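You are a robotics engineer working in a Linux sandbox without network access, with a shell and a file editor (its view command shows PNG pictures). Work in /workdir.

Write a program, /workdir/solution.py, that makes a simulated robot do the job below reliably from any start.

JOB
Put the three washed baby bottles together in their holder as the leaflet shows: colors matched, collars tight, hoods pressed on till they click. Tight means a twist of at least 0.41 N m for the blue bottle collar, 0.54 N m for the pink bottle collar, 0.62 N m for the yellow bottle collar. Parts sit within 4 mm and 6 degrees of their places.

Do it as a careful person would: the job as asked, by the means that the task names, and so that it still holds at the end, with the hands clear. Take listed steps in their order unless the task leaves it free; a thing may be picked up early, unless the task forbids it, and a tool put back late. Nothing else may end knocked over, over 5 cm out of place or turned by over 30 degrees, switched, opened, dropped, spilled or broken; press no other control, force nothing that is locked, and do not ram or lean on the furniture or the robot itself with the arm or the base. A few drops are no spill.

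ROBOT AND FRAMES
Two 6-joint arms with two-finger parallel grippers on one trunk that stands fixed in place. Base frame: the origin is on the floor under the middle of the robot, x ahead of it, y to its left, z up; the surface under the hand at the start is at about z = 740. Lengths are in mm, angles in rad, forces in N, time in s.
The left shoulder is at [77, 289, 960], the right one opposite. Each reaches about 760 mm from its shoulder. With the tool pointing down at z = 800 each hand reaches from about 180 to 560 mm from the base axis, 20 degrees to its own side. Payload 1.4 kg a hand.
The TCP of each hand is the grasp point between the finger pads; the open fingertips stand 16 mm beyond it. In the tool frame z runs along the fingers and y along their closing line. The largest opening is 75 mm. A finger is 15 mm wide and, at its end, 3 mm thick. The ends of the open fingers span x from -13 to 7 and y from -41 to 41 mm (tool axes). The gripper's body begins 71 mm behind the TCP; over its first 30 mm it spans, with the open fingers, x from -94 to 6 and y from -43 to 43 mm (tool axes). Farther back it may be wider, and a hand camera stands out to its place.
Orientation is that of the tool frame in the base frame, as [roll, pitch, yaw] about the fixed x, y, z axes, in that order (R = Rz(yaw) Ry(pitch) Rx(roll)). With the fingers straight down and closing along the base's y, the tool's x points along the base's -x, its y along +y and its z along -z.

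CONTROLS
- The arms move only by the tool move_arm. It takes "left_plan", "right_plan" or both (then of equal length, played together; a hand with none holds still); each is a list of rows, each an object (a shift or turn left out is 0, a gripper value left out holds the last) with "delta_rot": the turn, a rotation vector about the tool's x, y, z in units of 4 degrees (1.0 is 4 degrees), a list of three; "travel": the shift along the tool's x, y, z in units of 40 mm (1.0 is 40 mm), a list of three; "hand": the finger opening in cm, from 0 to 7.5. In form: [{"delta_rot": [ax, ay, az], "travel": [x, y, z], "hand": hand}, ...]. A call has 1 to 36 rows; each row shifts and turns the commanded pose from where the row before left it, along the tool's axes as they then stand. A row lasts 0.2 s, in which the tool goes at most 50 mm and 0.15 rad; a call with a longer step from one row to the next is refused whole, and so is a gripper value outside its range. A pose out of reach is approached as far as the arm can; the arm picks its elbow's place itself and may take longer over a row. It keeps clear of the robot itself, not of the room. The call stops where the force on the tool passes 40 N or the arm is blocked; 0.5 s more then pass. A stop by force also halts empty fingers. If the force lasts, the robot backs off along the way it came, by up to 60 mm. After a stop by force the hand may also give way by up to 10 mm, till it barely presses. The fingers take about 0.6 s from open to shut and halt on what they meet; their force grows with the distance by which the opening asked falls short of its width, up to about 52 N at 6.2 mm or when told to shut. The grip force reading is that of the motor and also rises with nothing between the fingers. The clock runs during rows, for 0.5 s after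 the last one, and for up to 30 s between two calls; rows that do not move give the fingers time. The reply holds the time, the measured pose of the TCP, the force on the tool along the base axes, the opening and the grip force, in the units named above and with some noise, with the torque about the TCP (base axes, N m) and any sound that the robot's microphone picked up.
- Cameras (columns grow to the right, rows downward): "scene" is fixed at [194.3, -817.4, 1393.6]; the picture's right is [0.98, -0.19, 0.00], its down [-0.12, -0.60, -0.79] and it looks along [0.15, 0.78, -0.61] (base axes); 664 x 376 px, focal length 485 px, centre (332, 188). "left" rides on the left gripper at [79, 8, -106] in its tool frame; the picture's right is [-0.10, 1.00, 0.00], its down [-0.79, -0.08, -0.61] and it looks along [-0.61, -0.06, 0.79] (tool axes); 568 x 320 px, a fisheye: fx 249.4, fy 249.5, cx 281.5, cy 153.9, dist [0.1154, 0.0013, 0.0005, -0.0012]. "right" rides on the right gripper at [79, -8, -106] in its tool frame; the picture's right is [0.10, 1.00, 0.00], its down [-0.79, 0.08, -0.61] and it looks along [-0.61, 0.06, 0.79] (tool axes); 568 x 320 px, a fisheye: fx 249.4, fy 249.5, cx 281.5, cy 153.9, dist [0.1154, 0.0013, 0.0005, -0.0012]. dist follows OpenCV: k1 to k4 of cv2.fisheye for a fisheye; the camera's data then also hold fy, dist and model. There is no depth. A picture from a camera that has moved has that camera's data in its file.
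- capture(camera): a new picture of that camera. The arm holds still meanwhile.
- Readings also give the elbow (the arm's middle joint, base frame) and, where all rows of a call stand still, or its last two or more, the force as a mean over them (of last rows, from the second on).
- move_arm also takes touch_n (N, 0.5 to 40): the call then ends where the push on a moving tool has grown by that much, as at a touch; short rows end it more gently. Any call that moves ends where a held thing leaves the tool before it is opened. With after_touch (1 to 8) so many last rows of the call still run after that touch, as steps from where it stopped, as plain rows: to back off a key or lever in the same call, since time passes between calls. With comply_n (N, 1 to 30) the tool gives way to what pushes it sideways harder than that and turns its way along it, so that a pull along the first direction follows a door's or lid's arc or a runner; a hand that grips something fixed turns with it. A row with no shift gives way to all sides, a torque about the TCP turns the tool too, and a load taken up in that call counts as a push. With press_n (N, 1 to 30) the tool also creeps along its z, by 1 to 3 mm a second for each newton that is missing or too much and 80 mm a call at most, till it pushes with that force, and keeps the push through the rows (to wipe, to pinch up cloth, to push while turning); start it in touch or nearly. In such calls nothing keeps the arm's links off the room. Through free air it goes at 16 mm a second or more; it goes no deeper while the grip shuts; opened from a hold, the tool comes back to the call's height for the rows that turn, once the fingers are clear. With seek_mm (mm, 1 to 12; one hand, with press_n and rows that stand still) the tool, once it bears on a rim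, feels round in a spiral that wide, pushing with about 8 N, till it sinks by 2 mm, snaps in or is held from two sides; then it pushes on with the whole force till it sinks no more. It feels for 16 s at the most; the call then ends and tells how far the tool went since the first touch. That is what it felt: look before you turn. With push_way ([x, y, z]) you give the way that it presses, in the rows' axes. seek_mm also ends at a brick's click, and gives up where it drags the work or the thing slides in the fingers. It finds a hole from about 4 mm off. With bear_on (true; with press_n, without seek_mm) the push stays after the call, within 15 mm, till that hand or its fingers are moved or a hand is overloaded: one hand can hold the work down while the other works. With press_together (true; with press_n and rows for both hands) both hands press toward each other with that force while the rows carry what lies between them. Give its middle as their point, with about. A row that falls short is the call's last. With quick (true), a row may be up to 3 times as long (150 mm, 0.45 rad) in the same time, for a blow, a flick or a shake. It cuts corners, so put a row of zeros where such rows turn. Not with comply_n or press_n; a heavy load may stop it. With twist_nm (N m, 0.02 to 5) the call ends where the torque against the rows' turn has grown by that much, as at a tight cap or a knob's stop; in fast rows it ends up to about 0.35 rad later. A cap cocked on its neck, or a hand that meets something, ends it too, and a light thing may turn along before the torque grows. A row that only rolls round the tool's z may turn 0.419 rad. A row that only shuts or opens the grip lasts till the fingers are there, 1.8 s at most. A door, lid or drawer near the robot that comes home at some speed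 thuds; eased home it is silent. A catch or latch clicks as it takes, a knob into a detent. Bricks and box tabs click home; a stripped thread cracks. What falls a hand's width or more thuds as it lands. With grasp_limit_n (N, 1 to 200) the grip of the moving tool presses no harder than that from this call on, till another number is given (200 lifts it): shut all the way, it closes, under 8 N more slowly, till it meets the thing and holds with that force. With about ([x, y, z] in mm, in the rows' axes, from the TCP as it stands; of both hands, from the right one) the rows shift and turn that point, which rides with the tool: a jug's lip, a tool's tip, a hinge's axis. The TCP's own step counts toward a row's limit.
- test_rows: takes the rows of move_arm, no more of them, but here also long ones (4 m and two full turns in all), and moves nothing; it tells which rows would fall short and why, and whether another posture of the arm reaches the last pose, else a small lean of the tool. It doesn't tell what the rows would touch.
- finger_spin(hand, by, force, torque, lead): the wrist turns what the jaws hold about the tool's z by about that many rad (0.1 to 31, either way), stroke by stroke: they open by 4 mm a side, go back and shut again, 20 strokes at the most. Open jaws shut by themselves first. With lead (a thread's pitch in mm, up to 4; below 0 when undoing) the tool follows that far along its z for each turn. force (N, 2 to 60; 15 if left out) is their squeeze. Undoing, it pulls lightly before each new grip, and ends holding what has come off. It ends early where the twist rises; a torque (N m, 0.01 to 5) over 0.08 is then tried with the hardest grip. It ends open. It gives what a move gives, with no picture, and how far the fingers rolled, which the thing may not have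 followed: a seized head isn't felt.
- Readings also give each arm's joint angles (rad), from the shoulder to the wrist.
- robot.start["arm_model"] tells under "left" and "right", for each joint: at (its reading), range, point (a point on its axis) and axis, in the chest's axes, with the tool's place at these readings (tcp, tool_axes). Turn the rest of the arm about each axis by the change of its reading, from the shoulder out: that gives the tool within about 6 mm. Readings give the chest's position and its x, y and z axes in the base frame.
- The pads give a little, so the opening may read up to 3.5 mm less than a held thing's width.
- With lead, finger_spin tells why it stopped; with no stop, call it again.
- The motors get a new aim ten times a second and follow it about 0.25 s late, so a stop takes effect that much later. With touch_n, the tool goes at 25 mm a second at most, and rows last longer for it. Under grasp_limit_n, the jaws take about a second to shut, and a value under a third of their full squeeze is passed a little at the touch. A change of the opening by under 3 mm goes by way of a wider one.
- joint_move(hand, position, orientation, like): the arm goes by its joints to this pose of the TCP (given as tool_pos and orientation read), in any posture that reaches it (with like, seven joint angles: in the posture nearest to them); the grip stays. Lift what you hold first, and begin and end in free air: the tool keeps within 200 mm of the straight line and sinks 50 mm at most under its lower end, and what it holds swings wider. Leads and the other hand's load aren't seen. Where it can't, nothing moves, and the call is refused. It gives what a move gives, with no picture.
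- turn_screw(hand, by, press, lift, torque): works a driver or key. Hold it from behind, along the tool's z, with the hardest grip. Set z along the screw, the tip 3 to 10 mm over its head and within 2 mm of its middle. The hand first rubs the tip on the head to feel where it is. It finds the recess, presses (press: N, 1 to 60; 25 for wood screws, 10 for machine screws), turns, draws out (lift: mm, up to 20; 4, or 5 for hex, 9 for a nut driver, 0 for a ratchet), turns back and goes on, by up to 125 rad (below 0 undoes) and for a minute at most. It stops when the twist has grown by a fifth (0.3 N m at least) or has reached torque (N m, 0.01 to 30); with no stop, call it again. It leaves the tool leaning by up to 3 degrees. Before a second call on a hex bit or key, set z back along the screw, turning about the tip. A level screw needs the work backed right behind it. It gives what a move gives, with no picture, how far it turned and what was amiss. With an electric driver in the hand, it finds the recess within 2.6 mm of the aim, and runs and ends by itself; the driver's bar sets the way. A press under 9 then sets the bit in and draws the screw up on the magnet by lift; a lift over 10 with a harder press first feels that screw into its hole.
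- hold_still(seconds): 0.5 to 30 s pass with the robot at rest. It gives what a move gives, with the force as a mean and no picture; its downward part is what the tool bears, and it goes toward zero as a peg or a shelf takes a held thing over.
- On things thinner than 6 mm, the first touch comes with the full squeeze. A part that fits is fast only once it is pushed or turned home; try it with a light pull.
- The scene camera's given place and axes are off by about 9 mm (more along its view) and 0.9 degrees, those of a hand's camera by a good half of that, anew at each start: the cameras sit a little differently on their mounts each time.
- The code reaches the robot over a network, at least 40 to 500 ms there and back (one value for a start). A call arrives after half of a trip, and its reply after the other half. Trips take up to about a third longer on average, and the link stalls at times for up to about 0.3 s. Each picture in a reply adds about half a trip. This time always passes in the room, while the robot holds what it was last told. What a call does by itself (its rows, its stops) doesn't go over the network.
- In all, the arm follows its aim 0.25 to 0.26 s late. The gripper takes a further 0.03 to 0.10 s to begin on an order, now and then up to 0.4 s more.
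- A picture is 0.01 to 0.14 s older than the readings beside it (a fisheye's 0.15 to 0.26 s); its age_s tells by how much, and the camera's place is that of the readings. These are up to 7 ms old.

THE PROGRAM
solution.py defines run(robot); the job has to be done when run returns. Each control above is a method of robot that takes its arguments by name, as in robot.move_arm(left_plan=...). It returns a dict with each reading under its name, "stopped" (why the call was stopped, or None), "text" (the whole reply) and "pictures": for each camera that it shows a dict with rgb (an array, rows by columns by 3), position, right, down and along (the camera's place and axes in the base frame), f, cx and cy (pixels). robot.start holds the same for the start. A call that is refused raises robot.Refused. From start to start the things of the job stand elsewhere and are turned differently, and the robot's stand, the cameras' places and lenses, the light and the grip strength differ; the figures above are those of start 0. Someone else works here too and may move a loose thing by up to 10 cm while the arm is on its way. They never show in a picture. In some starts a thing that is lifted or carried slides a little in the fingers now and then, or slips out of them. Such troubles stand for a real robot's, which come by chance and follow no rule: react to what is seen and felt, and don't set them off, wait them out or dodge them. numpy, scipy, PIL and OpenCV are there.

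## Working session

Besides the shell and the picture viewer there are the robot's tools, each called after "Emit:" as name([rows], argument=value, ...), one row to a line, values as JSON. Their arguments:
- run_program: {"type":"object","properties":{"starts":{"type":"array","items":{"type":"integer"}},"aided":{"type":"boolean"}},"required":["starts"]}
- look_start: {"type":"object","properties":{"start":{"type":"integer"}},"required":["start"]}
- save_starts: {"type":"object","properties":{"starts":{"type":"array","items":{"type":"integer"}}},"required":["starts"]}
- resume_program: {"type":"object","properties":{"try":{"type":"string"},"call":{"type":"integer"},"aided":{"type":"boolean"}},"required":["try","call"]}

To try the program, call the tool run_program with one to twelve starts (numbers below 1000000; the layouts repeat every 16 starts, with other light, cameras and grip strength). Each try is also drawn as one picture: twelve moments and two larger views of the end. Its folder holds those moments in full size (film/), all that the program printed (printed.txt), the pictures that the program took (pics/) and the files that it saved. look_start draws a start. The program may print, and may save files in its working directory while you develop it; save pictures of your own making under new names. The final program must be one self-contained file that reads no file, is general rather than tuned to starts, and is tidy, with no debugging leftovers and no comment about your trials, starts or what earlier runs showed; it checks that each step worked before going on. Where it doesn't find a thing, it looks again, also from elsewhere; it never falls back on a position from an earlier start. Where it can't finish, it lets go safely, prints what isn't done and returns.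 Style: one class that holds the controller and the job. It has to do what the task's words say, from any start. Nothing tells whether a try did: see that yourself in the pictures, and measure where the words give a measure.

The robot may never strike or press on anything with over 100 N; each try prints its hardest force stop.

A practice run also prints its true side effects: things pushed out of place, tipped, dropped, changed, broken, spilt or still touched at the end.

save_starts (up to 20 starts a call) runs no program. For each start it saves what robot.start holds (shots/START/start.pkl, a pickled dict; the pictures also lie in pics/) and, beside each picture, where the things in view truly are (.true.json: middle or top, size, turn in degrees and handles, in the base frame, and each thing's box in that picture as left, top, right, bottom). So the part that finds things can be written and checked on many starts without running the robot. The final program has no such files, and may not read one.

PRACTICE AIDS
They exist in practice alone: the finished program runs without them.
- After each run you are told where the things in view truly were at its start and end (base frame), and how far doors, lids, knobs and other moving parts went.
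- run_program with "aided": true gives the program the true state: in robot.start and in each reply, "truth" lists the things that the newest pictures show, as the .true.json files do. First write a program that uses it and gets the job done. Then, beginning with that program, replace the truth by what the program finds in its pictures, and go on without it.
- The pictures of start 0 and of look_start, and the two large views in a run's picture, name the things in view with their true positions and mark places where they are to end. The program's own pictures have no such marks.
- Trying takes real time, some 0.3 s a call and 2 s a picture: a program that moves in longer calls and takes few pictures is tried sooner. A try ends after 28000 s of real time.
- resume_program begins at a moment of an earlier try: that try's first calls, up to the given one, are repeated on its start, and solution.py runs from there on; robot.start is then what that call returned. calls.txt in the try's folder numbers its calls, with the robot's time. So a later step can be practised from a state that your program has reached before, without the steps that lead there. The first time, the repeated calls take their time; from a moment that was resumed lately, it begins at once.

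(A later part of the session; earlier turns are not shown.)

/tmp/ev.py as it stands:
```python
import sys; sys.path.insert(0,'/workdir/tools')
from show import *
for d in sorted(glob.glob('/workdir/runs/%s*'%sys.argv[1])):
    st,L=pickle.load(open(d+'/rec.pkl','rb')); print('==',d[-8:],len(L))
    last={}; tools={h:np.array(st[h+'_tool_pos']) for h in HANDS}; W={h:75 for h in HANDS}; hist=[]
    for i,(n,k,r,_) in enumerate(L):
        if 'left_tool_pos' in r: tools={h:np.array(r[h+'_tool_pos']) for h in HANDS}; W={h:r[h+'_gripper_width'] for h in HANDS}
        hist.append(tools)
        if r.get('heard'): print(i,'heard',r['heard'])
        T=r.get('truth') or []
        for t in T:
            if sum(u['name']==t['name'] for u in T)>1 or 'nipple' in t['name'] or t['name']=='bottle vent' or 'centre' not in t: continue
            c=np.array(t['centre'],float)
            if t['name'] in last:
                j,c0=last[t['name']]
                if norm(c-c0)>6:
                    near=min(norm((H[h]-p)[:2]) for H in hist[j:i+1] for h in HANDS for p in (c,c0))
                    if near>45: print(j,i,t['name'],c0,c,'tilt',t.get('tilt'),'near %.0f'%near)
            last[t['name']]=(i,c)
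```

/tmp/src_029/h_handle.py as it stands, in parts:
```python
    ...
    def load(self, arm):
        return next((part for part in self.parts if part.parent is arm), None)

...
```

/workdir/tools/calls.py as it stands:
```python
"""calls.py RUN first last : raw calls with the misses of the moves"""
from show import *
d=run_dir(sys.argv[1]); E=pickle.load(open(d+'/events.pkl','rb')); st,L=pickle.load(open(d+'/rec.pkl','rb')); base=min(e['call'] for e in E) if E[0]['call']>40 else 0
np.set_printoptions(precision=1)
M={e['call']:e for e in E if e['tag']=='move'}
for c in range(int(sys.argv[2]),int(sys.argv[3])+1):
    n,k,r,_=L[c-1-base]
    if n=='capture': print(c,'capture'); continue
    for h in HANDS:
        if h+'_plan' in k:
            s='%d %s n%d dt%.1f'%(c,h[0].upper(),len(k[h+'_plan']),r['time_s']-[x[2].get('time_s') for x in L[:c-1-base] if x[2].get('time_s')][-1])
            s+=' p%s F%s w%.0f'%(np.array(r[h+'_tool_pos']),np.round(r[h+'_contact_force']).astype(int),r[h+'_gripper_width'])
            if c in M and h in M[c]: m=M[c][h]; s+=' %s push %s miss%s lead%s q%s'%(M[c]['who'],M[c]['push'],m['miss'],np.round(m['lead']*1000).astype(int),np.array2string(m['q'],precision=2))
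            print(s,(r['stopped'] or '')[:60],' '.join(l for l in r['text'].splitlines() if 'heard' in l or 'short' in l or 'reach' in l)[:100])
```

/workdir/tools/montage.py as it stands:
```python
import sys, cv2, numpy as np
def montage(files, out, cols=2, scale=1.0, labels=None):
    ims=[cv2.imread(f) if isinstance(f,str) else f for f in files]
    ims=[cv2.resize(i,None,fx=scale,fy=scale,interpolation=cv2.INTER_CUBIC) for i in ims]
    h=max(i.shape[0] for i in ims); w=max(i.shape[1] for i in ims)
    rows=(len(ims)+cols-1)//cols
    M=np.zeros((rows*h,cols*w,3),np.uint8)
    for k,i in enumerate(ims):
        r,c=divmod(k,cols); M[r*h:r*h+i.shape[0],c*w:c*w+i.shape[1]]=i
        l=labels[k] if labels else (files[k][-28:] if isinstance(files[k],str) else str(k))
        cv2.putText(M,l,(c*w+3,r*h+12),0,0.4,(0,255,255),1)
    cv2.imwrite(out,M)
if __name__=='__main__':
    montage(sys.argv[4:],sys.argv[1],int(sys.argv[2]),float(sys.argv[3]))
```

Emit:
run_program(starts=[32,33,34,35,36,37,38,39,40,41], aided=true)

```text
start 32: the program ran to its end; ended at 1273 s after 553 calls; force stops 0; side effects: none; picture: runs/029_start32/film.png
truly, at the start (base frame, mm): bottle holder middle [501.0, -95.0, 758.0], turned -89.0 degrees; blue baby bottle middle [439.0, 88.0, 792.0], turned -38.0 degrees; bottle vent middle [370.0, -307.0, 789.0], turned -80.0 degrees; bottle nipple middle [220.0, 149.0, 758.0], turned 20.0 degrees; pink baby bottle middle [583.0, 171.0, 792.0], turned -73.0 degrees; bottle vent middle [427.0, -298.0, 789.0], turned -80.0 degrees; bottle nipple middle [597.0, -29.0, 758.0], turned 174.0 degrees; yellow baby bottle middle [342.0, -176.0, 792.0], turned 7.0 degrees; bottle vent middle [484.0, -288.0, 789.0],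 turned -80.0 degrees; bottle nipple middle [363.0, -389.0, 758.0], turned 122.0 degrees; blue bottle collar middle [268.0, -185.0, 750.0], turned -93.0 degrees; blue bottle hood middle [257.0, -358.0, 764.0], turned -27.0 degrees; pink bottle collar middle [308.0, 111.0, 750.0], turned -109.0 degrees; pink bottle hood middle [414.0, -114.0, 764.0], turned 4.0 degrees; yellow bottle collar middle [317.0, -15.0, 750.0], turned -86.0 degrees; yellow bottle hood middle [398.0, -20.0, 764.0], turned -25.0 degrees
truly, at the end (base frame, mm): bottle holder middle [500.0, -95.0, 758.0], turned -89.0 degrees; blue baby bottle middle [498.0, -8.0, 798.0], turned -115.0 degrees; bottle nipple middle [499.0, -96.0, 872.0], turned -149.0 degrees; pink baby bottle middle [499.0, -95.0, 798.0], turned 166.0 degrees; bottle nipple middle [497.0, -8.0, 872.0], turned 145.0 degrees; yellow baby bottle middle [501.0, -183.0, 798.0], turned -88.0 degrees; blue bottle collar middle [498.0, -8.0, 850.0], turned 35.0 degrees; blue bottle hood middle [498.0, -8.0, 878.0], turned 88.0 degrees; pink bottle collar middle [499.0, -95.0, 850.0], turned -49.0 degrees; pink bottle hood middle [499.0, -95.0, 878.0], turned 57.0 degrees; yellow bottle collar middle [501.0, -183.0, 850.0], turned 50.0 degrees; yellow bottle hood middle [501.0, -183.0, 878.0], turned -18.0 degrees; cartridge nut middle [335.0, 385.0, 752.0], turned -90.0 degrees; tap dome middle [360.0, 305.0, 762.0], turned -90.0 degrees; gear top plate middle [278.0, -499.0, 748.0], turned -92.0 degrees; spare window crank middle [372.0, -482.0, 755.0], turned -86.0 degrees
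133 Trying again: the amber nipple is not where it was.
144 Trying again: the amber nipple is not where it was.
173 Trying again: the amber nipple is not where it was.
200 Trying again: the amber nipple is not where it was.
553 All three bottles are put together.
calls 553 real 3273 cpu 148

start 33: the program ran to its end; ended at 1433 s after 560 calls; force stops 0; side effects: none; picture: runs/029_start33/film.png
truly, at the start (base frame, mm): bottle holder middle [515.0, 47.0, 758.0], turned -92.0 degrees; blue baby bottle middle [545.0, 322.0, 792.0], turned -168.0 degrees; bottle vent middle [502.0, -133.0, 789.0], turned -97.0 degrees; bottle nipple middle [607.0, 107.0, 758.0], turned 134.0 degrees; pink baby bottle middle [630.0, 205.0, 792.0], turned 176.0 degrees; bottle vent middle [560.0, -140.0, 789.0], turned -97.0 degrees; bottle nipple middle [409.0, 174.0, 758.0], turned -126.0 degrees; yellow baby bottle middle [418.0, 267.0, 792.0], turned 153.0 degrees; bottle vent middle [617.0, -146.0, 789.0], turned -97.0 degrees; bottle nipple middle [360.0, -122.0, 758.0], turned 13.0 degrees; blue bottle collar middle [343.0, 43.0, 750.0], turned -89.0 degrees; blue bottle hood middle [419.0, 80.0, 764.0], turned 26.0 degrees; pink bottle collar middle [324.0, 200.0, 750.0], turned -111.0 degrees; pink bottle hood middle [384.0, -50.0, 764.0], turned 67.0 degrees; yellow bottle collar middle [321.0, 114.0, 750.0], turned -83.0 degrees; yellow bottle hood middle [352.0, -210.0, 764.0], turned -159.0 degrees
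truly, at the end (base frame, mm): bottle holder middle [512.0, 47.0, 758.0], turned -91.0 degrees; blue baby bottle middle [512.0, 136.0, 798.0], turned 118.0 degrees; pink baby bottle middle [511.0, 47.0, 798.0], turned -172.0 degrees; yellow baby bottle middle [510.0, -41.0, 798.0], turned 122.0 degrees; blue bottle collar middle [512.0, 136.0, 850.0], turned 28.0 degrees; blue bottle hood middle [512.0, 136.0, 878.0], turned 29.0 degrees; pink bottle collar middle [511.0, 47.0, 850.0], turned 50.0 degrees; pink bottle hood middle [511.0, 47.0, 878.0], turned 85.0 degrees; yellow bottle collar middle [510.0, -41.0, 850.0], turned 72.0 degrees; yellow bottle hood middle [510.0, -41.0, 878.0], turned -144.0 degrees; gear top plate middle [328.0, -349.0, 748.0], turned -92.0 degrees; tap dome middle [410.0, 455.0, 762.0], turned -90.0 degrees; gear cover middle [328.0, -549.0, 752.0], turned -90.0 degrees; crank cap middle [425.0, -417.0, 746.0], turned -90.0 degrees; cartridge nut middle [385.0, 535.0, 752.0], turned -90.0 degrees; thumb nut middle [425.0, -474.0, 747.0], turned -90.0 degrees
505 Trying again: the yellow hood is not where it was.
560 All three bottles are put together.
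calls 560 real 3615 cpu 139

start 34: the program ran to its end; ended at 1319 s after 604 calls; force stops 0; side effects: none; picture: runs/029_start34/film.png
truly, at the start (base frame, mm): bottle holder middle [627.0, -174.0, 758.0], turned -90.0 degrees; blue baby bottle middle [468.0, -162.0, 792.0], turned 46.0 degrees; bottle vent middle [572.0, -414.0, 789.0], turned -84.0 degrees; bottle nipple middle [649.0, 17.0, 758.0], turned 169.0 degrees; pink baby bottle middle [618.0, 102.0, 792.0], turned -35.0 degrees; bottle vent middle [629.0, -408.0, 789.0], turned -84.0 degrees; bottle nipple middle [420.0, 114.0, 758.0], turned -152.0 degrees; yellow baby bottle middle [462.0, 41.0, 792.0], turned 103.0 degrees; bottle vent middle [687.0, -402.0, 789.0], turned -84.0 degrees; bottle nipple middle [398.0, -424.0, 758.0], turned 144.0 degrees; blue bottle collar middle [381.0, -161.0, 750.0], turned -83.0 degrees; blue bottle hood middle [473.0, -374.0, 764.0], turned -117.0 degrees; pink bottle collar middle [469.0, -42.0, 750.0], turned -81.0 degrees; pink bottle hood middle [467.0, -282.0, 764.0], turned 168.0 degrees; yellow bottle collar middle [375.0, -77.0, 750.0], turned -113.0 degrees; yellow bottle hood middle [395.0, -260.0, 764.0], turned 93.0 degrees
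truly, at the end (base frame, mm): bottle holder middle [628.0, -172.0, 758.0], turned -90.0 degrees; blue baby bottle middle [627.0, -84.0, 798.0], turned 68.0 degrees; bottle nipple middle [627.0, -171.0, 872.0], turned 176.0 degrees; pink baby bottle middle [628.0, -172.0, 798.0], turned -74.0 degrees; bottle nipple middle [627.0, -82.0, 872.0], turned -36.0 degrees; yellow baby bottle middle [627.0, -260.0, 798.0], turned 83.0 degrees; bottle vent middle [627.0, -82.0, 826.0], turned 68.0 degrees; bottle nipple middle [627.0, -261.0, 872.0], turned -178.0 degrees; blue bottle collar middle [387.0, -14.0, 750.0], turned -58.0 degrees; blue bottle hood middle [473.0, -374.0, 764.0], turned -117.0 degrees; pink bottle collar middle [628.0, -172.0, 850.0], turned 47.0 degrees; pink bottle hood middle [467.0, -282.0, 764.0], turned 168.0 degrees; yellow bottle collar middle [627.0, -260.0, 850.0], turned 13.0 degrees; yellow bottle hood middle [395.0, -260.0, 764.0], turned 93.0 degrees; cartridge nut middle [435.0, 335.0, 752.0], turned -90.0 degrees; gear top plate middle [378.0, -549.0, 748.0], turned -92.0 degrees
449 Trying again: the blue collar does not go in.
470 Trying again: the blue collar does not go in.
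491 Trying again: the blue collar does not go in.
512 Trying again: the blue collar does not go in.
533 Trying again: the blue collar does not go in.
554 Trying again: the blue collar does not go in.
575 Trying again: the blue collar does not go in.
596 Trying again: the blue collar does not go in.
604 Not done: collar of the blue bottle, hood of the blue bottle, hood of the pink bottle, hood of the yellow bottle.
calls 604 real 4030 cpu 152

start 35: the program ran to its end; ended at 1346 s after 576 calls; force stops 0; side effects: none; picture: runs/029_start35/film.png
truly, at the start (base frame, mm): bottle holder middle [468.0, -93.0, 758.0], turned -92.0 degrees; blue baby bottle middle [401.0, 215.0, 792.0], turned -62.0 degrees; bottle vent middle [418.0, -342.0, 789.0], turned -68.0 degrees; bottle nipple middle [243.0, 82.0, 758.0], turned 42.0 degrees; pink baby bottle middle [552.0, 96.0, 792.0], turned -116.0 degrees; bottle vent middle [472.0, -320.0, 789.0], turned -68.0 degrees; bottle nipple middle [589.0, -65.0, 758.0], turned 43.0 degrees; yellow baby bottle middle [458.0, 118.0, 792.0], turned 59.0 degrees; bottle vent middle [526.0, -298.0, 789.0], turned -68.0 degrees; bottle nipple middle [269.0, 13.0, 758.0], turned 159.0 degrees; blue bottle collar middle [383.0, -25.0, 750.0], turned -94.0 degrees; blue bottle hood middle [305.0, -332.0, 764.0], turned 2.0 degrees; pink bottle collar middle [335.0, 117.0, 750.0], turned -122.0 degrees; pink bottle hood middle [366.0, -161.0, 764.0], turned -108.0 degrees; yellow bottle collar middle [289.0, -54.0, 750.0], turned -104.0 degrees; yellow bottle hood middle [276.0, -205.0, 764.0], turned 0.0 degrees
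truly, at the end (base frame, mm): bottle holder middle [468.0, -92.0, 758.0], turned -91.0 degrees; blue baby bottle middle [470.0, -3.0, 798.0], turned -156.0 degrees; bottle nipple middle [468.0, -92.0, 872.0], turned 30.0 degrees; pink baby bottle middle [468.0, -92.0, 798.0], turned 145.0 degrees; bottle nipple middle [467.0, -179.0, 872.0], turned -5.0 degrees; yellow baby bottle middle [466.0, -179.0, 798.0], turned 41.0 degrees; bottle nipple middle [471.0, -2.0, 872.0], turned 115.0 degrees; blue bottle collar middle [470.0, -3.0, 850.0], turned -21.0 degrees; blue bottle hood middle [366.0, -260.0, 764.0], turned 4.0 degrees; pink bottle collar middle [468.0, -92.0, 850.0], turned 0.0 degrees; pink bottle hood middle [468.0, -92.0, 878.0], turned -80.0 degrees; yellow bottle collar middle [466.0, -179.0, 850.0], turned 27.0 degrees; yellow bottle hood middle [466.0, -179.0, 878.0], turned -30.0 degrees; gear top plate middle [278.0, -499.0, 748.0], turned -92.0 degrees; spare window crank middle [372.0, -482.0, 755.0], turned -86.0 degrees; pivot bushing middle [440.0, -433.0, 749.0], turned -90.0 degrees
516 Trying again: the yellow hood does not sit right.
537 Trying again: the blue hood is not where it was.
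543 Trying again: right hand out of reach, approached as far as the arm can.
549 Trying again: right hand out of reach, approached as far as the arm can.
555 Trying again: right hand out of reach, approached as far as the arm can.
561 Trying again: right hand out of reach, approached as far as the arm can.
567 Trying again: right hand out of reach, approached as far as the arm can.
573 Trying again: right hand out of reach, approached as far as the arm can.
576 Not done: hood of the blue bottle.
calls 576 real 3454 cpu 139

start 36: the program ran to its end; ended at 1049 s after 487 calls; force stops 0; side effects: none; picture: runs/029_start36/film.png
truly, at the start (base frame, mm): bottle holder middle [462.0, 209.0, 758.0], turned -98.0 degrees; blue baby bottle middle [570.0, 129.0, 792.0], turned -171.0 degrees; bottle vent middle [398.0, -108.0, 789.0], turned -87.0 degrees; bottle nipple middle [252.0, 233.0, 758.0], turned -119.0 degrees; pink baby bottle middle [641.0, 351.0, 792.0], turned -179.0 degrees; bottle vent middle [456.0, -105.0, 789.0], turned -87.0 degrees; bottle nipple middle [297.0, 337.0, 758.0], turned 75.0 degrees; yellow baby bottle middle [358.0, 251.0, 792.0], turned -87.0 degrees; bottle vent middle [514.0, -101.0, 789.0], turned -87.0 degrees; bottle nipple middle [243.0, 92.0, 758.0], turned -13.0 degrees; blue bottle collar middle [315.0, 43.0, 750.0], turned -95.0 degrees; blue bottle hood middle [282.0, -54.0, 764.0], turned 65.0 degrees; pink bottle collar middle [355.0, 160.0, 750.0], turned -88.0 degrees; pink bottle hood middle [425.0, 22.0, 764.0], turned -52.0 degrees; yellow bottle collar middle [269.0, 163.0, 750.0], turned -78.0 degrees; yellow bottle hood middle [572.0, 16.0, 764.0], turned -32.0 degrees
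truly, at the end (base frame, mm): bottle holder middle [463.0, 209.0, 758.0], turned -98.0 degrees; blue baby bottle middle [475.0, 295.0, 798.0], turned 120.0 degrees; pink baby bottle middle [463.0, 209.0, 798.0], turned 71.0 degrees; yellow baby bottle middle [450.0, 122.0, 798.0], turned 167.0 degrees; blue bottle collar middle [475.0, 295.0, 850.0], turned 23.0 degrees; blue bottle hood middle [475.0, 295.0, 878.0], turned 84.0 degrees; pink bottle collar middle [463.0, 209.0, 850.0], turned -23.0 degrees; pink bottle hood middle [463.0, 209.0, 878.0], turned -43.0 degrees; yellow bottle collar middle [450.0, 122.0, 850.0], turned 112.0 degrees; yellow bottle hood middle [450.0, 122.0, 878.0], turned 11.0 degrees; tap dome middle [360.0, 455.0, 762.0], turned -90.0 degrees; gear top plate middle [278.0, -349.0, 748.0], turned -92.0 degrees; crank cap middle [375.0, -417.0, 746.0], turned -90.0 degrees; thumb nut middle [375.0, -474.0, 747.0], turned -90.0 degrees; gear cover middle [278.0, -549.0, 752.0], turned -90.0 degrees; cartridge nut middle [335.0, 535.0, 752.0], turned -90.0 degrees
328 Trying again: the yellow collar is not where it was.
487 All three bottles are put together.
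calls 487 real 3029 cpu 136

start 37: the program ran to its end; ended at 1299 s after 609 calls; force stops 0; side effects: none; picture: runs/029_start37/film.png
truly, at the start (base frame, mm): bottle holder middle [557.0, -4.0, 758.0], turned -85.0 degrees; blue baby bottle middle [399.0, 276.0, 792.0], turned 142.0 degrees; bottle vent middle [470.0, -251.0, 789.0], turned -88.0 degrees; bottle nipple middle [277.0, -12.0, 758.0], turned 4.0 degrees; pink baby bottle middle [633.0, 256.0, 792.0], turned -93.0 degrees; bottle vent middle [528.0, -250.0, 789.0], turned -88.0 degrees; bottle nipple middle [455.0, 62.0, 758.0], turned -2.0 degrees; yellow baby bottle middle [507.0, 260.0, 792.0], turned 18.0 degrees; bottle vent middle [586.0, -248.0, 789.0], turned -88.0 degrees; bottle nipple middle [534.0, 179.0, 758.0], turned -176.0 degrees; blue bottle collar middle [396.0, -26.0, 750.0], turned -90.0 degrees; blue bottle hood middle [372.0, -238.0, 764.0], turned 100.0 degrees; pink bottle collar middle [441.0, 152.0, 750.0], turned -109.0 degrees; pink bottle hood middle [426.0, -101.0, 764.0], turned 40.0 degrees; yellow bottle collar middle [364.0, 186.0, 750.0], turned -71.0 degrees; yellow bottle hood middle [284.0, -137.0, 764.0], turned 94.0 degrees
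truly, at the end (base frame, mm): bottle holder middle [554.0, -5.0, 758.0], turned -85.0 degrees; blue baby bottle middle [547.0, 83.0, 798.0], turned 144.0 degrees; pink baby bottle middle [553.0, -5.0, 798.0], turned -146.0 degrees; yellow baby bottle middle [560.0, -93.0, 798.0], turned -5.0 degrees; blue bottle collar middle [547.0, 83.0, 850.0], turned 121.0 degrees; blue bottle hood middle [547.0, 83.0, 878.0], turned 129.0 degrees; pink bottle collar middle [553.0, -5.0, 850.0], turned 78.0 degrees; pink bottle hood middle [553.0, -5.0, 878.0], turned 88.0 degrees; yellow bottle collar middle [560.0, -93.0, 850.0], turned 61.0 degrees; yellow bottle hood middle [560.0, -93.0, 878.0], turned 56.0 degrees; gear top plate middle [328.0, -399.0, 748.0], turned -92.0 degrees; tap dome middle [410.0, 405.0, 762.0], turned -90.0 degrees; cartridge nut middle [385.0, 485.0, 752.0], turned -90.0 degrees; spare window crank middle [422.0, -382.0, 755.0], turned -86.0 degrees; crank cap middle [425.0, -467.0, 746.0], turned -90.0 degrees; thumb nut middle [425.0, -524.0, 747.0], turned -90.0 degrees
609 All three bottles are put together.
calls 609 real 3652 cpu 137

start 38: the program ran to its end; ended at 1484 s after 639 calls; force stops 0; side effects: none; picture: runs/029_start38/film.png
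truly, at the start (base frame, mm): bottle holder middle [612.0, 45.0, 758.0], turned -85.0 degrees; blue baby bottle middle [486.0, 132.0, 792.0], turned -53.0 degrees; bottle vent middle [508.0, -311.0, 789.0], turned -92.0 degrees; bottle nipple middle [751.0, 194.0, 758.0], turned 42.0 degrees; pink baby bottle middle [529.0, 218.0, 792.0], turned -91.0 degrees; bottle vent middle [566.0, -313.0, 789.0], turned -92.0 degrees; bottle nipple middle [478.0, -9.0, 758.0], turned -154.0 degrees; yellow baby bottle middle [356.0, 218.0, 792.0], turned -141.0 degrees; bottle vent middle [624.0, -315.0, 789.0], turned -92.0 degrees; bottle nipple middle [326.0, -48.0, 758.0], turned 176.0 degrees; blue bottle collar middle [364.0, -122.0, 750.0], turned -87.0 degrees; blue bottle hood middle [590.0, -184.0, 764.0], turned 131.0 degrees; pink bottle collar middle [361.0, 112.0, 750.0], turned -76.0 degrees; pink bottle hood middle [507.0, -172.0, 764.0], turned -75.0 degrees; yellow bottle collar middle [374.0, 40.0, 750.0], turned -89.0 degrees; yellow bottle hood middle [484.0, -90.0, 764.0], turned -78.0 degrees
truly, at the end (base frame, mm): bottle holder middle [611.0, 43.0, 758.0], turned -87.0 degrees; blue baby bottle middle [606.0, 130.0, 798.0], turned -129.0 degrees; pink baby bottle middle [611.0, 43.0, 798.0], turned -26.0 degrees; yellow baby bottle middle [616.0, -46.0, 798.0], turned 159.0 degrees; blue bottle collar middle [606.0, 130.0, 850.0], turned 54.0 degrees; blue bottle hood middle [606.0, 130.0, 878.0], turned -180.0 degrees; pink bottle collar middle [611.0, 43.0, 850.0], turned -172.0 degrees; pink bottle hood middle [611.0, 43.0, 878.0], turned -29.0 degrees; yellow bottle collar middle [616.0, -46.0, 850.0], turned 31.0 degrees; yellow bottle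 hood middle [616.0, -46.0, 878.0], turned -47.0 degrees; gear top plate middle [378.0, -449.0, 748.0], turned -92.0 degrees; cartridge nut middle [435.0, 435.0, 752.0], turned -90.0 degrees; tap dome middle [460.0, 355.0, 762.0], turned -90.0 degrees; spare window crank middle [472.0, -432.0, 755.0], turned -86.0 degrees; crank cap middle [475.0, -517.0, 746.0], turned -90.0 degrees; gear cover middle [378.0, -649.0, 752.0], turned -90.0 degrees
639 All three bottles are put together.
calls 639 real 3778 cpu 147

start 39: the program ran to its end; ended at 1210 s after 541 calls; force stops 0; side effects: none; picture: runs/029_start39/film.png
truly, at the start (base frame, mm): bottle holder middle [503.0, -38.0, 758.0], turned 99.0 degrees; blue baby bottle middle [399.0, 317.0, 792.0], turned 98.0 degrees; bottle vent middle [440.0, -250.0, 789.0], turned -92.0 degrees; bottle nipple middle [364.0, -62.0, 758.0], turned -10.0 degrees; pink baby bottle middle [493.0, 180.0, 792.0], turned -98.0 degrees; bottle vent middle [498.0, -252.0, 789.0], turned -92.0 degrees; bottle nipple middle [408.0, 59.0, 758.0], turned -84.0 degrees; yellow baby bottle middle [366.0, 141.0, 792.0], turned -3.0 degrees; bottle vent middle [556.0, -255.0, 789.0], turned -92.0 degrees; bottle nipple middle [499.0, 249.0, 758.0], turned -152.0 degrees; blue bottle collar middle [259.0, -18.0, 750.0], turned -63.0 degrees; blue bottle hood middle [351.0, -225.0, 764.0], turned 120.0 degrees; pink bottle collar middle [261.0, 163.0, 750.0], turned -93.0 degrees; pink bottle hood middle [390.0, -142.0, 764.0], turned 82.0 degrees; yellow bottle collar middle [321.0, 56.0, 750.0], turned -92.0 degrees; yellow bottle hood middle [269.0, -141.0, 764.0], turned -101.0 degrees
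truly, at the end (base frame, mm): bottle holder middle [503.0, -38.0, 758.0], turned 99.0 degrees; blue baby bottle middle [489.0, 50.0, 798.0], turned 56.0 degrees; pink baby bottle middle [503.0, -38.0, 798.0], turned -168.0 degrees; yellow baby bottle middle [516.0, -125.0, 798.0], turned -76.0 degrees; blue bottle collar middle [489.0, 50.0, 850.0], turned 174.0 degrees; blue bottle hood middle [489.0, 50.0, 878.0], turned 134.0 degrees; pink bottle collar middle [503.0, -38.0, 850.0], turned 37.0 degrees; pink bottle hood middle [503.0, -38.0, 878.0], turned 98.0 degrees; yellow bottle collar middle [516.0, -125.0, 850.0], turned -33.0 degrees; yellow bottle hood middle [516.0, -125.0, 878.0], turned -126.0 degrees; tap dome middle [360.0, 405.0, 762.0], turned -90.0 degrees; gear top plate middle [278.0, -399.0, 748.0], turned -92.0 degrees; cartridge nut middle [335.0, 485.0, 752.0], turned -90.0 degrees; spare window crank middle [372.0, -382.0, 755.0], turned -86.0 degrees; crank cap middle [375.0, -467.0, 746.0], turned -90.0 degrees; thumb nut middle [375.0, -524.0, 747.0], turned -90.0 degrees
380 Trying again: the yellow collar is not where it was.
541 All three bottles are put together.
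calls 541 real 3218 cpu 137

start 40: the program ran to its end; ended at 1376 s after 652 calls; force stops 0; side effects: none; picture: runs/029_start40/film.png
truly, at the start (base frame, mm): bottle holder middle [600.0, -86.0, 758.0], turned -90.0 degrees; blue baby bottle middle [633.0, 95.0, 792.0], turned 88.0 degrees; bottle vent middle [533.0, -363.0, 789.0], turned -90.0 degrees; bottle nipple middle [509.0, 67.0, 758.0], turned -1.0 degrees; pink baby bottle middle [400.0, 166.0, 792.0], turned -62.0 degrees; bottle vent middle [591.0, -363.0, 789.0], turned -90.0 degrees; bottle nipple middle [680.0, -27.0, 758.0], turned -69.0 degrees; yellow baby bottle middle [557.0, 176.0, 792.0], turned -32.0 degrees; bottle vent middle [649.0, -362.0, 789.0], turned -90.0 degrees; bottle nipple middle [438.0, -266.0, 758.0], turned 17.0 degrees; blue bottle collar middle [380.0, -92.0, 750.0], turned -97.0 degrees; blue bottle hood middle [361.0, -313.0, 764.0], turned -163.0 degrees; pink bottle collar middle [432.0, 69.0, 750.0], turned -89.0 degrees; pink bottle hood middle [493.0, -149.0, 764.0], turned -170.0 degrees; yellow bottle collar middle [364.0, -6.0, 750.0], turned -94.0 degrees; yellow bottle hood middle [481.0, -43.0, 764.0], turned 24.0 degrees
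truly, at the end (base frame, mm): bottle holder middle [599.0, -87.0, 758.0], turned -89.0 degrees; blue baby bottle middle [598.0, 0.0, 798.0], turned 50.0 degrees; bottle nipple middle [599.0, -176.0, 872.0], turned -14.0 degrees; pink baby bottle middle [598.0, -87.0, 798.0], turned -85.0 degrees; bottle nipple middle [598.0, 0.0, 872.0], turned -20.0 degrees; yellow baby bottle middle [599.0, -176.0, 798.0], turned -38.0 degrees; bottle nipple middle [598.0, -87.0, 872.0], turned 34.0 degrees; blue bottle collar middle [598.0, 0.0, 850.0], turned 109.0 degrees; blue bottle hood middle [598.0, 0.0, 878.0], turned -139.0 degrees; pink bottle collar middle [598.0, -87.0, 850.0], turned 47.0 degrees; pink bottle hood middle [598.0, -87.0, 878.0], turned 177.0 degrees; yellow bottle collar middle [599.0, -176.0, 850.0], turned 56.0 degrees; yellow bottle hood middle [599.0, -176.0, 878.0], turned 6.0 degrees; gear top plate middle [378.0, -499.0, 748.0], turned -92.0 degrees; spare window crank middle [472.0, -482.0, 755.0], turned -86.0 degrees; crank cap middle [475.0, -567.0, 746.0], turned -90.0 degrees
652 All three bottles are put together.
calls 652 real 3817 cpu 146

start 41: the program ran to its end; ended at 1469 s after 616 calls; force stops 0; side effects: none; picture: runs/029_start41/film.png
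truly, at the start (base frame, mm): bottle holder middle [558.0, 81.0, 758.0], turned -56.0 degrees; blue baby bottle middle [720.0, 320.0, 792.0], turned 180.0 degrees; bottle vent middle [531.0, -200.0, 789.0], turned -94.0 degrees; bottle nipple middle [352.0, -42.0, 758.0], turned -82.0 degrees; pink baby bottle middle [640.0, 260.0, 792.0], turned 29.0 degrees; bottle vent middle [589.0, -204.0, 789.0], turned -94.0 degrees; bottle nipple middle [468.0, -217.0, 758.0], turned 174.0 degrees; yellow baby bottle middle [536.0, 273.0, 792.0], turned 43.0 degrees; bottle vent middle [647.0, -208.0, 789.0], turned -94.0 degrees; bottle nipple middle [405.0, 183.0, 758.0], turned -166.0 degrees; blue bottle collar middle [363.0, 21.0, 750.0], turned -101.0 degrees; blue bottle hood middle [382.0, -122.0, 764.0], turned 83.0 degrees; pink bottle collar middle [423.0, 315.0, 750.0], turned -93.0 degrees; pink bottle hood middle [485.0, -107.0, 764.0], turned 150.0 degrees; yellow bottle collar middle [409.0, 97.0, 750.0], turned -89.0 degrees; yellow bottle hood middle [390.0, -212.0, 764.0], turned 58.0 degrees
truly, at the end (base frame, mm): bottle holder middle [556.0, 79.0, 758.0], turned -57.0 degrees; blue baby bottle middle [508.0, 154.0, 798.0], turned 89.0 degrees; pink baby bottle middle [557.0, 79.0, 798.0], turned 39.0 degrees; yellow baby bottle middle [603.0, 5.0, 798.0], turned 61.0 degrees; blue bottle collar middle [508.0, 154.0, 850.0], turned 20.0 degrees; blue bottle hood middle [508.0, 154.0, 878.0], turned 118.0 degrees; pink bottle collar middle [557.0, 79.0, 850.0], turned 59.0 degrees; pink bottle hood middle [557.0, 79.0, 878.0], turned 162.0 degrees; yellow bottle collar middle [603.0, 5.0, 850.0], turned 98.0 degrees; yellow bottle hood middle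 [603.0, 5.0, 878.0], turned 96.0 degrees; gear top plate middle [378.0, -349.0, 748.0], turned -92.0 degrees; tap dome middle [460.0, 455.0, 762.0], turned -90.0 degrees; gear cover middle [378.0, -549.0, 752.0], turned -90.0 degrees; cartridge nut middle [435.0, 535.0, 752.0], turned -90.0 degrees; crank cap middle [475.0, -417.0, 746.0], turned -90.0 degrees; thumb nut middle [475.0, -474.0, 747.0], turned -90.0 degrees
616 All three bottles are put together.
calls 616 real 3825 cpu 136
```

```bash
cd /workdir; pkill -f 'free -m' ; sort -n /tmp/mem.txt | head -2; export PYTHONWARNINGS=ignore; cat /tmp/att.py | head -40; python /tmp/ev.py 029 | cut -c1-150 | grep -v "heard snap"
```

```text
1861
1868
import sys; sys.path.insert(0,'/workdir/tools')
from show import *
out={}
for d in sorted(glob.glob('/workdir/runs/%s*'%sys.argv[1])):
    E=pickle.load(open(d+'/events.pkl','rb')); cur=None
    for e in E:
        if e['tag']=='call' and e['name']=='fit_on': cur=e['what'].split(); Z=[]; out.setdefault(cur[2],[]).append((d[-2:],e['call'],Z))
        if e['tag']=='inspect' and e['who']=='insert' and len(e['needed'])==1: Z.append('%.0f'%(e['parts'][e['needed'][0]][2][2,3]-746))
for k in('bottle','vent','nipple','hood'): print(k,' | '.join('%s@%d %s'%(a,c,','.join(Z[1::2])) for a,c,Z in out[k]))
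== _start32 553
== _start33 560
11 533 pivot bushing [ 490. -339.  749.] [ 490. -283.  749.] tilt 0 near 63
== _start34 604
== _start35 576
== _start36 487
== _start37 609
== _start38 639
== _start39 541
== _start40 652
== _start41 616
```

View /workdir/runs/029_start37/film.png

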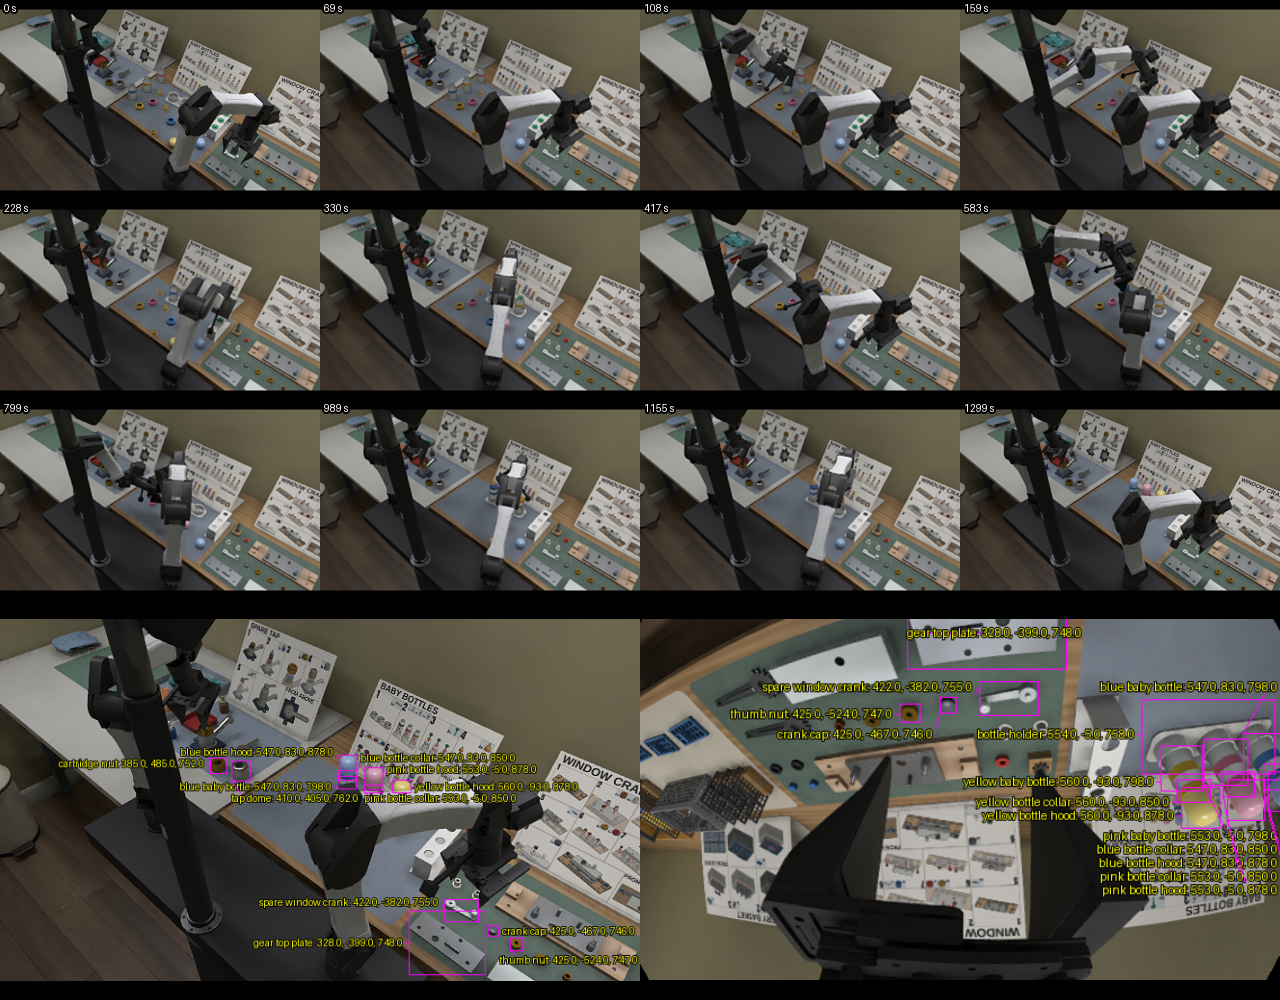

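```bash
cd /workdir; export PYTHONWARNINGS=ignore; cat > tools/att.py <<'E'
"""att.py RUN: heights after each insertion attempt; strokes per collar; twists"""
from show import *
out={}; S=[]
for d in sorted(glob.glob('/workdir/runs/%s*'%sys.argv[1])):
    E=pickle.load(open(d+'/events.pkl','rb')); cur=None
    for e in E:
        if e['tag']=='call' and e['name']=='insert': cur=e['what'].split(); Z=[]; out.setdefault(cur[2],[]).append((d.split('start')[1],e['call'],Z))
        if e['tag']=='move' and e['who']=='insert' and e['push']:
            m=e.get('left') or e.get('right'); Z.append('%.0f'%(m['load'][2][2,3]-(740 if cur[2]=='bottle' else 746)))
        if e['tag']=='call' and e['name']=='run_down': n=[]; S.append((d.split('start')[1],e['call'],n))
        if e['tag']=='inspect' and e['who']=='run_down': n.append(e['parts'][e['needed'][0]][2][2,3]-746)
        if e['tag']=='done' and e['name']=='twist': n.append(e['result'])
for k in out: print(k,len(out[k]),'first time',sum(len(Z)==1 for a,c,Z in out[k]),' | '.join('%s@%d %s'%(a,c,','.join(Z)) for a,c,Z in out[k] if len(Z)!=1))
if len(sys.argv)>2:
    for a,c,n in S: print(a,c,' '.join('%.1f'%x for x in n))
E
python tools/att.py 029 v
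```

```text
bottle 59 first time 59 
vent 31 first time 31 
nipple 30 first time 26 37@161 114,114,111 | 37@187 118,119,112 | 40@155 113,115,110 | 41@140 116,109
collar 37 first time 23 33@190 106,104,102 | 34@429 112,107,112,111,107,107 | 34@450 107,108,111,112,111,112 | 34@471 107,108,108,112,107,108 | 34@492 107,111,111,113,108,112 | 34@513 112,107,107,112,112,112 | 34@534 109,112,112,112,112,107 | 34@555 111,112,111,113,109,112 | 34@576 113,107,112,112,106,108 | 35@278 106,101 | 37@435 104,101 | 39@271 106,101 | 40@459 108,102 | 41@195 106,101
hood 26 first time 17 32@530 115,115,112 | 36@430 113,109 | 37@552 114,112 | 38@564 114,113 | 39@481 114,111 | 40@582 114,116,112 | 40@626 114,114,114,111 | 41@552 116,112 | 41@574 113,111
32 242 98.7 97.9 96.9 95.9 95.0 94.2 0.3 0.5 0.7 0.9 0.4 0.0
32 321 98.8 98.1 97.2 96.3 95.4 94.6 0.2 0.4 0.6 0.9 0.9 1.0 1.2 0.7 0.3 -0.1
32 409 99.0 98.2 97.4 96.3 95.2 94.4 0.3 0.4 0.6 0.8 0.9 0.8 1.1 1.1 1.0 1.3 0.8 0.4 0.0
33 206 99.6 98.6 97.4 96.4 95.4 94.5 0.2 0.4 0.6 0.8 1.0 1.3 0.8 0.2
33 298 99.5 98.7 97.5 96.5 95.6 0.1 0.1 0.1 0.1 0.1 0.1 0.1 0.1 0.1 0.1 0.1 0.1 0.3 0.2 0.3 0.5 -0.0 0.2 0.2 0.4 0.7 0.9 1.1 1.3 0.8 0.4 -0.0
33 410 99.1 98.1 97.2 96.0 95.0 94.2 0.3 0.5 0.7 0.8 0.4 -0.1
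34 194 99.0 98.3 97.5 96.8 95.7 94.7 0.1 0.1 0.1 0.1 0.1 0.1 0.1 0.1 0.1 0.1 0.1 0.1 0.1 0.1 0.2 0.3 -0.1 0.2 0.4 0.7 0.9 1.0 1.2 1.3 0.7 0.4 -0.2
34 309 98.9 98.4 97.6 96.8 96.2 95.5 94.8 0.1 0.1 0.1 0.1 0.1 0.1 0.1 0.1 0.1 0.1 0.1 0.2 0.3 0.4 0.7 0.9 0.4 -0.1 0.4 0.8 1.1 0.9 1.1 0.6 0.3 -0.2
35 201 98.9 98.2 97.1 96.2 95.5 94.5 0.2 0.4 0.6 0.8 1.0 1.2 0.7 0.4 -0.1
35 290 99.0 98.1 97.1 96.2 95.2 0.1 0.1 0.0 0.1 0.1 0.1 0.1 0.1 0.1 0.1 0.1 0.1 0.1 0.1 0.1 0.1 -0.1 0.1 0.1 0.2 0.4 0.5 0.7 0.9 1.1 1.4 0.8 0.4 -0.0
35 404 99.3 98.4 97.5 96.4 95.3 94.5 0.3 0.5 0.6 0.9 0.4 -0.0
36 193 98.4 97.5 96.8 95.9 95.0 94.2 0.3 0.5 0.6 0.9 0.5 0.0
36 267 98.8 97.9 97.1 96.1 95.1 94.3 0.3 0.5 0.7 0.9 1.1 0.7 0.2
36 352 98.7 97.7 97.1 96.3 95.3 94.5 0.3 0.5 0.7 0.9 1.1 1.3 0.9 0.5 0.0
37 218 98.7 98.3 97.1 96.2 95.1 0.1 0.1 0.1 0.1 0.1 0.1 0.1 0.1 0.1 0.2 0.1 0.1 0.1 0.1 0.1 0.1 -0.1 0.2 0.3 0.4 0.6 0.7 0.9 0.4 -0.0
37 329 99.2 98.1 97.2 96.1 95.0 0.1 0.1 0.1 0.1 0.1 0.1 0.1 0.1 0.1 0.1 0.1 0.1 0.1 0.1 0.1 0.1 -0.2 0.2 0.2 0.4 0.6 0.8 0.8 0.9 1.1 1.3 0.7 0.3 -0.1
37 447 99.3 98.5 97.4 96.3 95.4 0.1 0.1 0.1 0.1 0.1 0.1 0.1 0.1 0.1 0.1 0.1 0.1 0.1 0.1 0.3 0.6 0.0 0.1 0.1 0.3 0.4 0.6 0.7 1.0 0.9 1.2 0.6 0.2
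38 264 98.6 97.7 96.9 95.8 94.9 93.8 0.3 0.5 0.7 0.8 0.8 0.4 -0.1
38 345 99.1 98.6 98.2 98.0 97.4 97.1 96.8 96.3 96.2 95.6 95.1 94.8 0.1 0.1 0.1 0.1 0.1 0.1 0.1 0.1 0.2 0.1 0.1 0.1 0.2 0.1 0.1 0.2 -0.1 0.1 0.1 0.2 0.3 0.5 0.7 0.8 1.1 0.5 0.1
38 481 99.0 98.1 97.1 96.1 95.2 94.2 0.1 0.1 0.1 0.1 0.1 0.1 0.2 0.2 0.3 0.5 0.7 0.9 1.1 0.9 1.0 1.5 0.8 0.2
39 197 98.9 97.9 97.0 96.0 95.3 94.6 0.2 0.4 0.6 0.8 1.0 1.2 0.7 0.4 -0.1
39 283 98.7 97.9 96.9 96.0 95.1 0.1 0.1 0.1 0.1 0.1 0.1 0.1 0.1 0.1 0.1 0.1 0.1 0.1 0.1 0.1 0.2 -0.1 0.2 0.3 0.6 0.7 1.0 0.5 0.1
39 408 99.4 98.3 97.5 96.5 95.3 94.6 0.2 0.4 0.6 0.8 1.0 1.2 1.4 1.0 0.5 0.2
40 224 99.0 98.0 97.1 96.1 95.1 0.1 0.1 0.1 0.1 0.1 0.1 0.1 0.1 0.1 0.1 0.1 0.1 0.1 0.1 0.1 0.2 -0.1 0.1 0.2 0.3 0.5 0.7 0.9 1.2 1.2 1.2 1.4 0.8 0.4 -0.1
40 342 99.5 98.4 97.4 96.7 95.8 95.0 0.1 0.1 0.1 0.1 0.1 0.1 0.1 0.1 0.1 0.1 0.1 0.1 0.1 0.1 0.1 0.2 -0.1 0.1 0.2 0.4 0.6 0.8 0.9 1.0 1.3 0.7 0.4 -0.1
40 471 98.2 97.2 96.3 95.2 94.1 0.1 0.1 0.1 0.1 0.2 0.2 0.2 0.2 0.1 0.2 0.2 0.2 0.2 0.2 0.1 0.2 -0.0 0.1 0.2 0.3 0.4 0.6 0.8 1.0 0.5 0.0
41 207 98.4 97.7 96.8 96.1 95.1 0.1 0.1 0.1 0.2 0.1 0.1 0.1 0.1 0.1 0.1 0.1 0.1 0.1 0.1 0.0 0.1 -0.1 0.2 0.2 0.2 0.5 0.6 0.7 1.0 1.2 0.7 0.2
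41 321 99.0 97.9 97.0 96.2 95.2 94.3 0.3 0.5 0.7 0.9 0.4 -0.0
41 411 99.4 98.8 98.3 97.8 97.4 96.8 96.2 95.9 95.4 94.7 0.1 0.1 0.1 0.1 0.1 0.1 0.1 0.1 0.1 0.1 0.1 0.1 0.1 0.1 0.2 0.3 -0.2 0.3 0.4 0.7 1.2 0.9 1.2 0.8 0.8 1.0 0.9 0.9 1.2 0.7 0.2
```

```bash
cd /workdir; export PYTHONWARNINGS=ignore; python tools/show.py 029_34 418 470 | cut -c1-220; python tools/calls.py 029_34 426 440 | cut -c1-220
```

```text
  420 withdraw R | bottle 1.11 z746.4 t0.7 err(1.0 -0.1 0.4) t0 o: ni1.0 co0.9
420 fetch blue collar blue bottle right 0.78 take 0.28 give 0.09 ease 1.00
  422 reach_for R | collar 0.90 z739.9 t0.0 err(-0.1 0.2 -0.1) t0 o: ho1.0
  424 reach_for R | collar 0.71 z739.9 t0.0 err(-0.1 0.2 -0.1) t0 o: 
  428 pick_up R | collar 0.77 z740.7 t0.5 err(0.8 0.7 0.7) t0 o: 
429 insert right blue collar blue bottle 0.09
  431 insert R | collar 0.79 z908.2 t0.8 err(-0.0 0.6 1.2) t1 | bottle 1.01 z746.2 t0.8 err(0.1 0.1 0.2) t0 || est(-1.6 7.9 162.0) true(-2.0 7.0 161.0) o: ve1.6 ni1.0 ni1.1 co0.8
  433 insert R | collar 0.76 z865.6 t9.1 err(0.4 0.1 5.6) t10 o: bo1.2 bo1.2 ve1.4 ni1.2 ni1.0 co0.7
  436 insert R | collar 0.75 z863.2 t8.7 err(0.8 -0.3 5.2) t9 o: bo1.1 bo1.2 ve1.4 ni1.1 ni0.9 co0.7
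  439 insert R | collar 0.76 z864.1 t9.1 err(-0.6 -0.2 5.1) t10 o: bo1.1 bo1.2 ve1.4 ni1.1 ni0.9 co0.7
  442 insert R | collar 0.74 z865.6 t9.3 err(-0.5 -0.4 4.6) t10 o: bo1.1 bo1.2 ve1.6 ni1.2 ni1.0 co0.7
  445 insert R | collar 0.75 z864.5 t9.5 err(-0.0 -0.2 5.5) t10 o: bo1.1 bo1.1 ve1.3 ni1.2 ni0.9 co0.7
  448 insert R | collar 0.76 z863.2 t8.9 err(-0.0 -0.2 5.2) t10 o: bo1.1 bo1.2 ni1.1 ni0.9 co0.7
449 Trying again: the blue collar does not go in.
449 get_clear 
450 insert right blue collar blue bottle 0.09
  452 insert R | collar 0.81 z909.8 t1.1 err(-0.6 -0.9 0.8) t1 | bottle -- z746.1 t0.9 err(0.2 -1.1 0.1) t0 || est(-2.6 10.0 163.8) true(-2.0 9.0 163.0) o: ve1.7 ni1.0 ni1.1 co0.8
  454 insert R | collar 0.76 z865.9 t9.5 err(-0.8 -0.9 4.9) t11 o: bo1.1 bo1.2 ve1.5 ni1.2 ni1.0 co0.7
  457 insert R | collar 0.74 z862.7 t9.3 err(-1.0 -0.3 4.7) t10 o: bo1.1 bo1.2 ve1.5 ni1.1 ni0.8 co0.7
  460 insert R | collar 0.76 z862.7 t9.0 err(-0.5 -0.0 4.7) t10 o: bo1.1 bo1.2 ve1.4 ni1.1 ni0.8 co0.7
  463 insert R | collar 0.75 z863.8 t9.2 err(-0.5 -0.6 4.8) t10 o: bo1.1 bo1.2 ve1.4 ni1.2 ni0.9 co0.7
  466 insert R | collar 0.76 z864.3 t9.1 err(-1.0 -0.4 5.3) t10 o: bo1.1 bo1.2 ni1.1 ni1.0 co0.7
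  469 insert R | collar 0.75 z864.7 t9.5 err(-0.5 -0.9 5.7) t10 o: bo1.1 bo1.2 ni1.2 ni0.9 co0.7
470 Trying again: the blue collar does not go in.
470 get_clear 
426 R n4 dt1.5 p[ 371.  -152.1  763.5] F[-4  0  2] w68 settle push 0 miss[-3.4  5.5  1.3] lead[-29  15 -15   3 -22 -21] q[ 0.49  0.42  2.67 -0.77  1.7   0.15]  
427 R n2 dt1.7 p[ 369.4 -148.6  764.3] F[ 0 -1 -1] w49  
428 capture
429 R n5 dt2.0 p[ 368.7 -147.3  785.3] F[ 0 -1 -4] w49 pick_up push 0 miss[-1.   1.3  0.7] lead[-19  -8  -9   1 -12 -10] q[ 0.51  0.3   2.67 -0.64  1.73  0.17]  
430 R n22 dt5.5 p[619.7 -76.  932.8] F[-8 -3 -2] w49 travel push 0 miss[-2.7  4.2  0.6] lead[-14  19 -16   7  -1   1] q[0.43 0.8  1.07 0.48 1.8  0.24]  
431 capture
432 R n11 dt3.5 p[612.6 -75.2 891.1] F[6 4 0] w49 insert push 0 miss[-1.1  4.7  3.4] lead[ -5 -20  20 -24  -1 -15] q[ 0.45  0.71  1.5  -0.04  1.86  0.21]  
433 capture
434 R n20 dt5.6 p[620.9 -75.4 882.2] F[1 0 0] w49 insert push 3 miss[-0.5  6.1 12.4] lead[ -4  -2   3  -1 -26  -4] q[0.43 0.82 1.24 0.25 1.81 0.24]  
435 R n6 dt1.9 p[611.9 -75.8 889.1] F[ 6  3 -2] w49 insert push 0 miss[-1.8  3.4  1.5] lead[ -6 -22  19 -27  -8 -19] q[ 0.45  0.72  1.5  -0.04  1.86  0.22]  
436 capture
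437 R n19 dt5.5 p[618.6 -74.4 877.7] F[ 3  2 -1] w49 insert push 3 miss[-1.6  6.2  7.6] lead[ -4 -11   6  -7 -20  -1] q[0.43 0.83 1.25 0.25 1.81 0.24]  
438 R n7 dt2.1 p[608.9 -76.  890. ] F[ 6  3 -1] w49 insert push 0 miss[-2.   2.4  2.1] lead[ -2 -15   6 -14   0 -18] q[ 0.45  0.7   1.53 -0.06  1.86  0.22]  
439 capture
440 R n20 dt5.6 p[620.3 -73.4 882.8] F[4 1 1] w49 insert push 3 miss[ 1.1  7.7 12.7] lead[ -4  -8  13  -1 -20  -1] q[0.43 0.82 1.25 0.24 1.82 0.24]  
```

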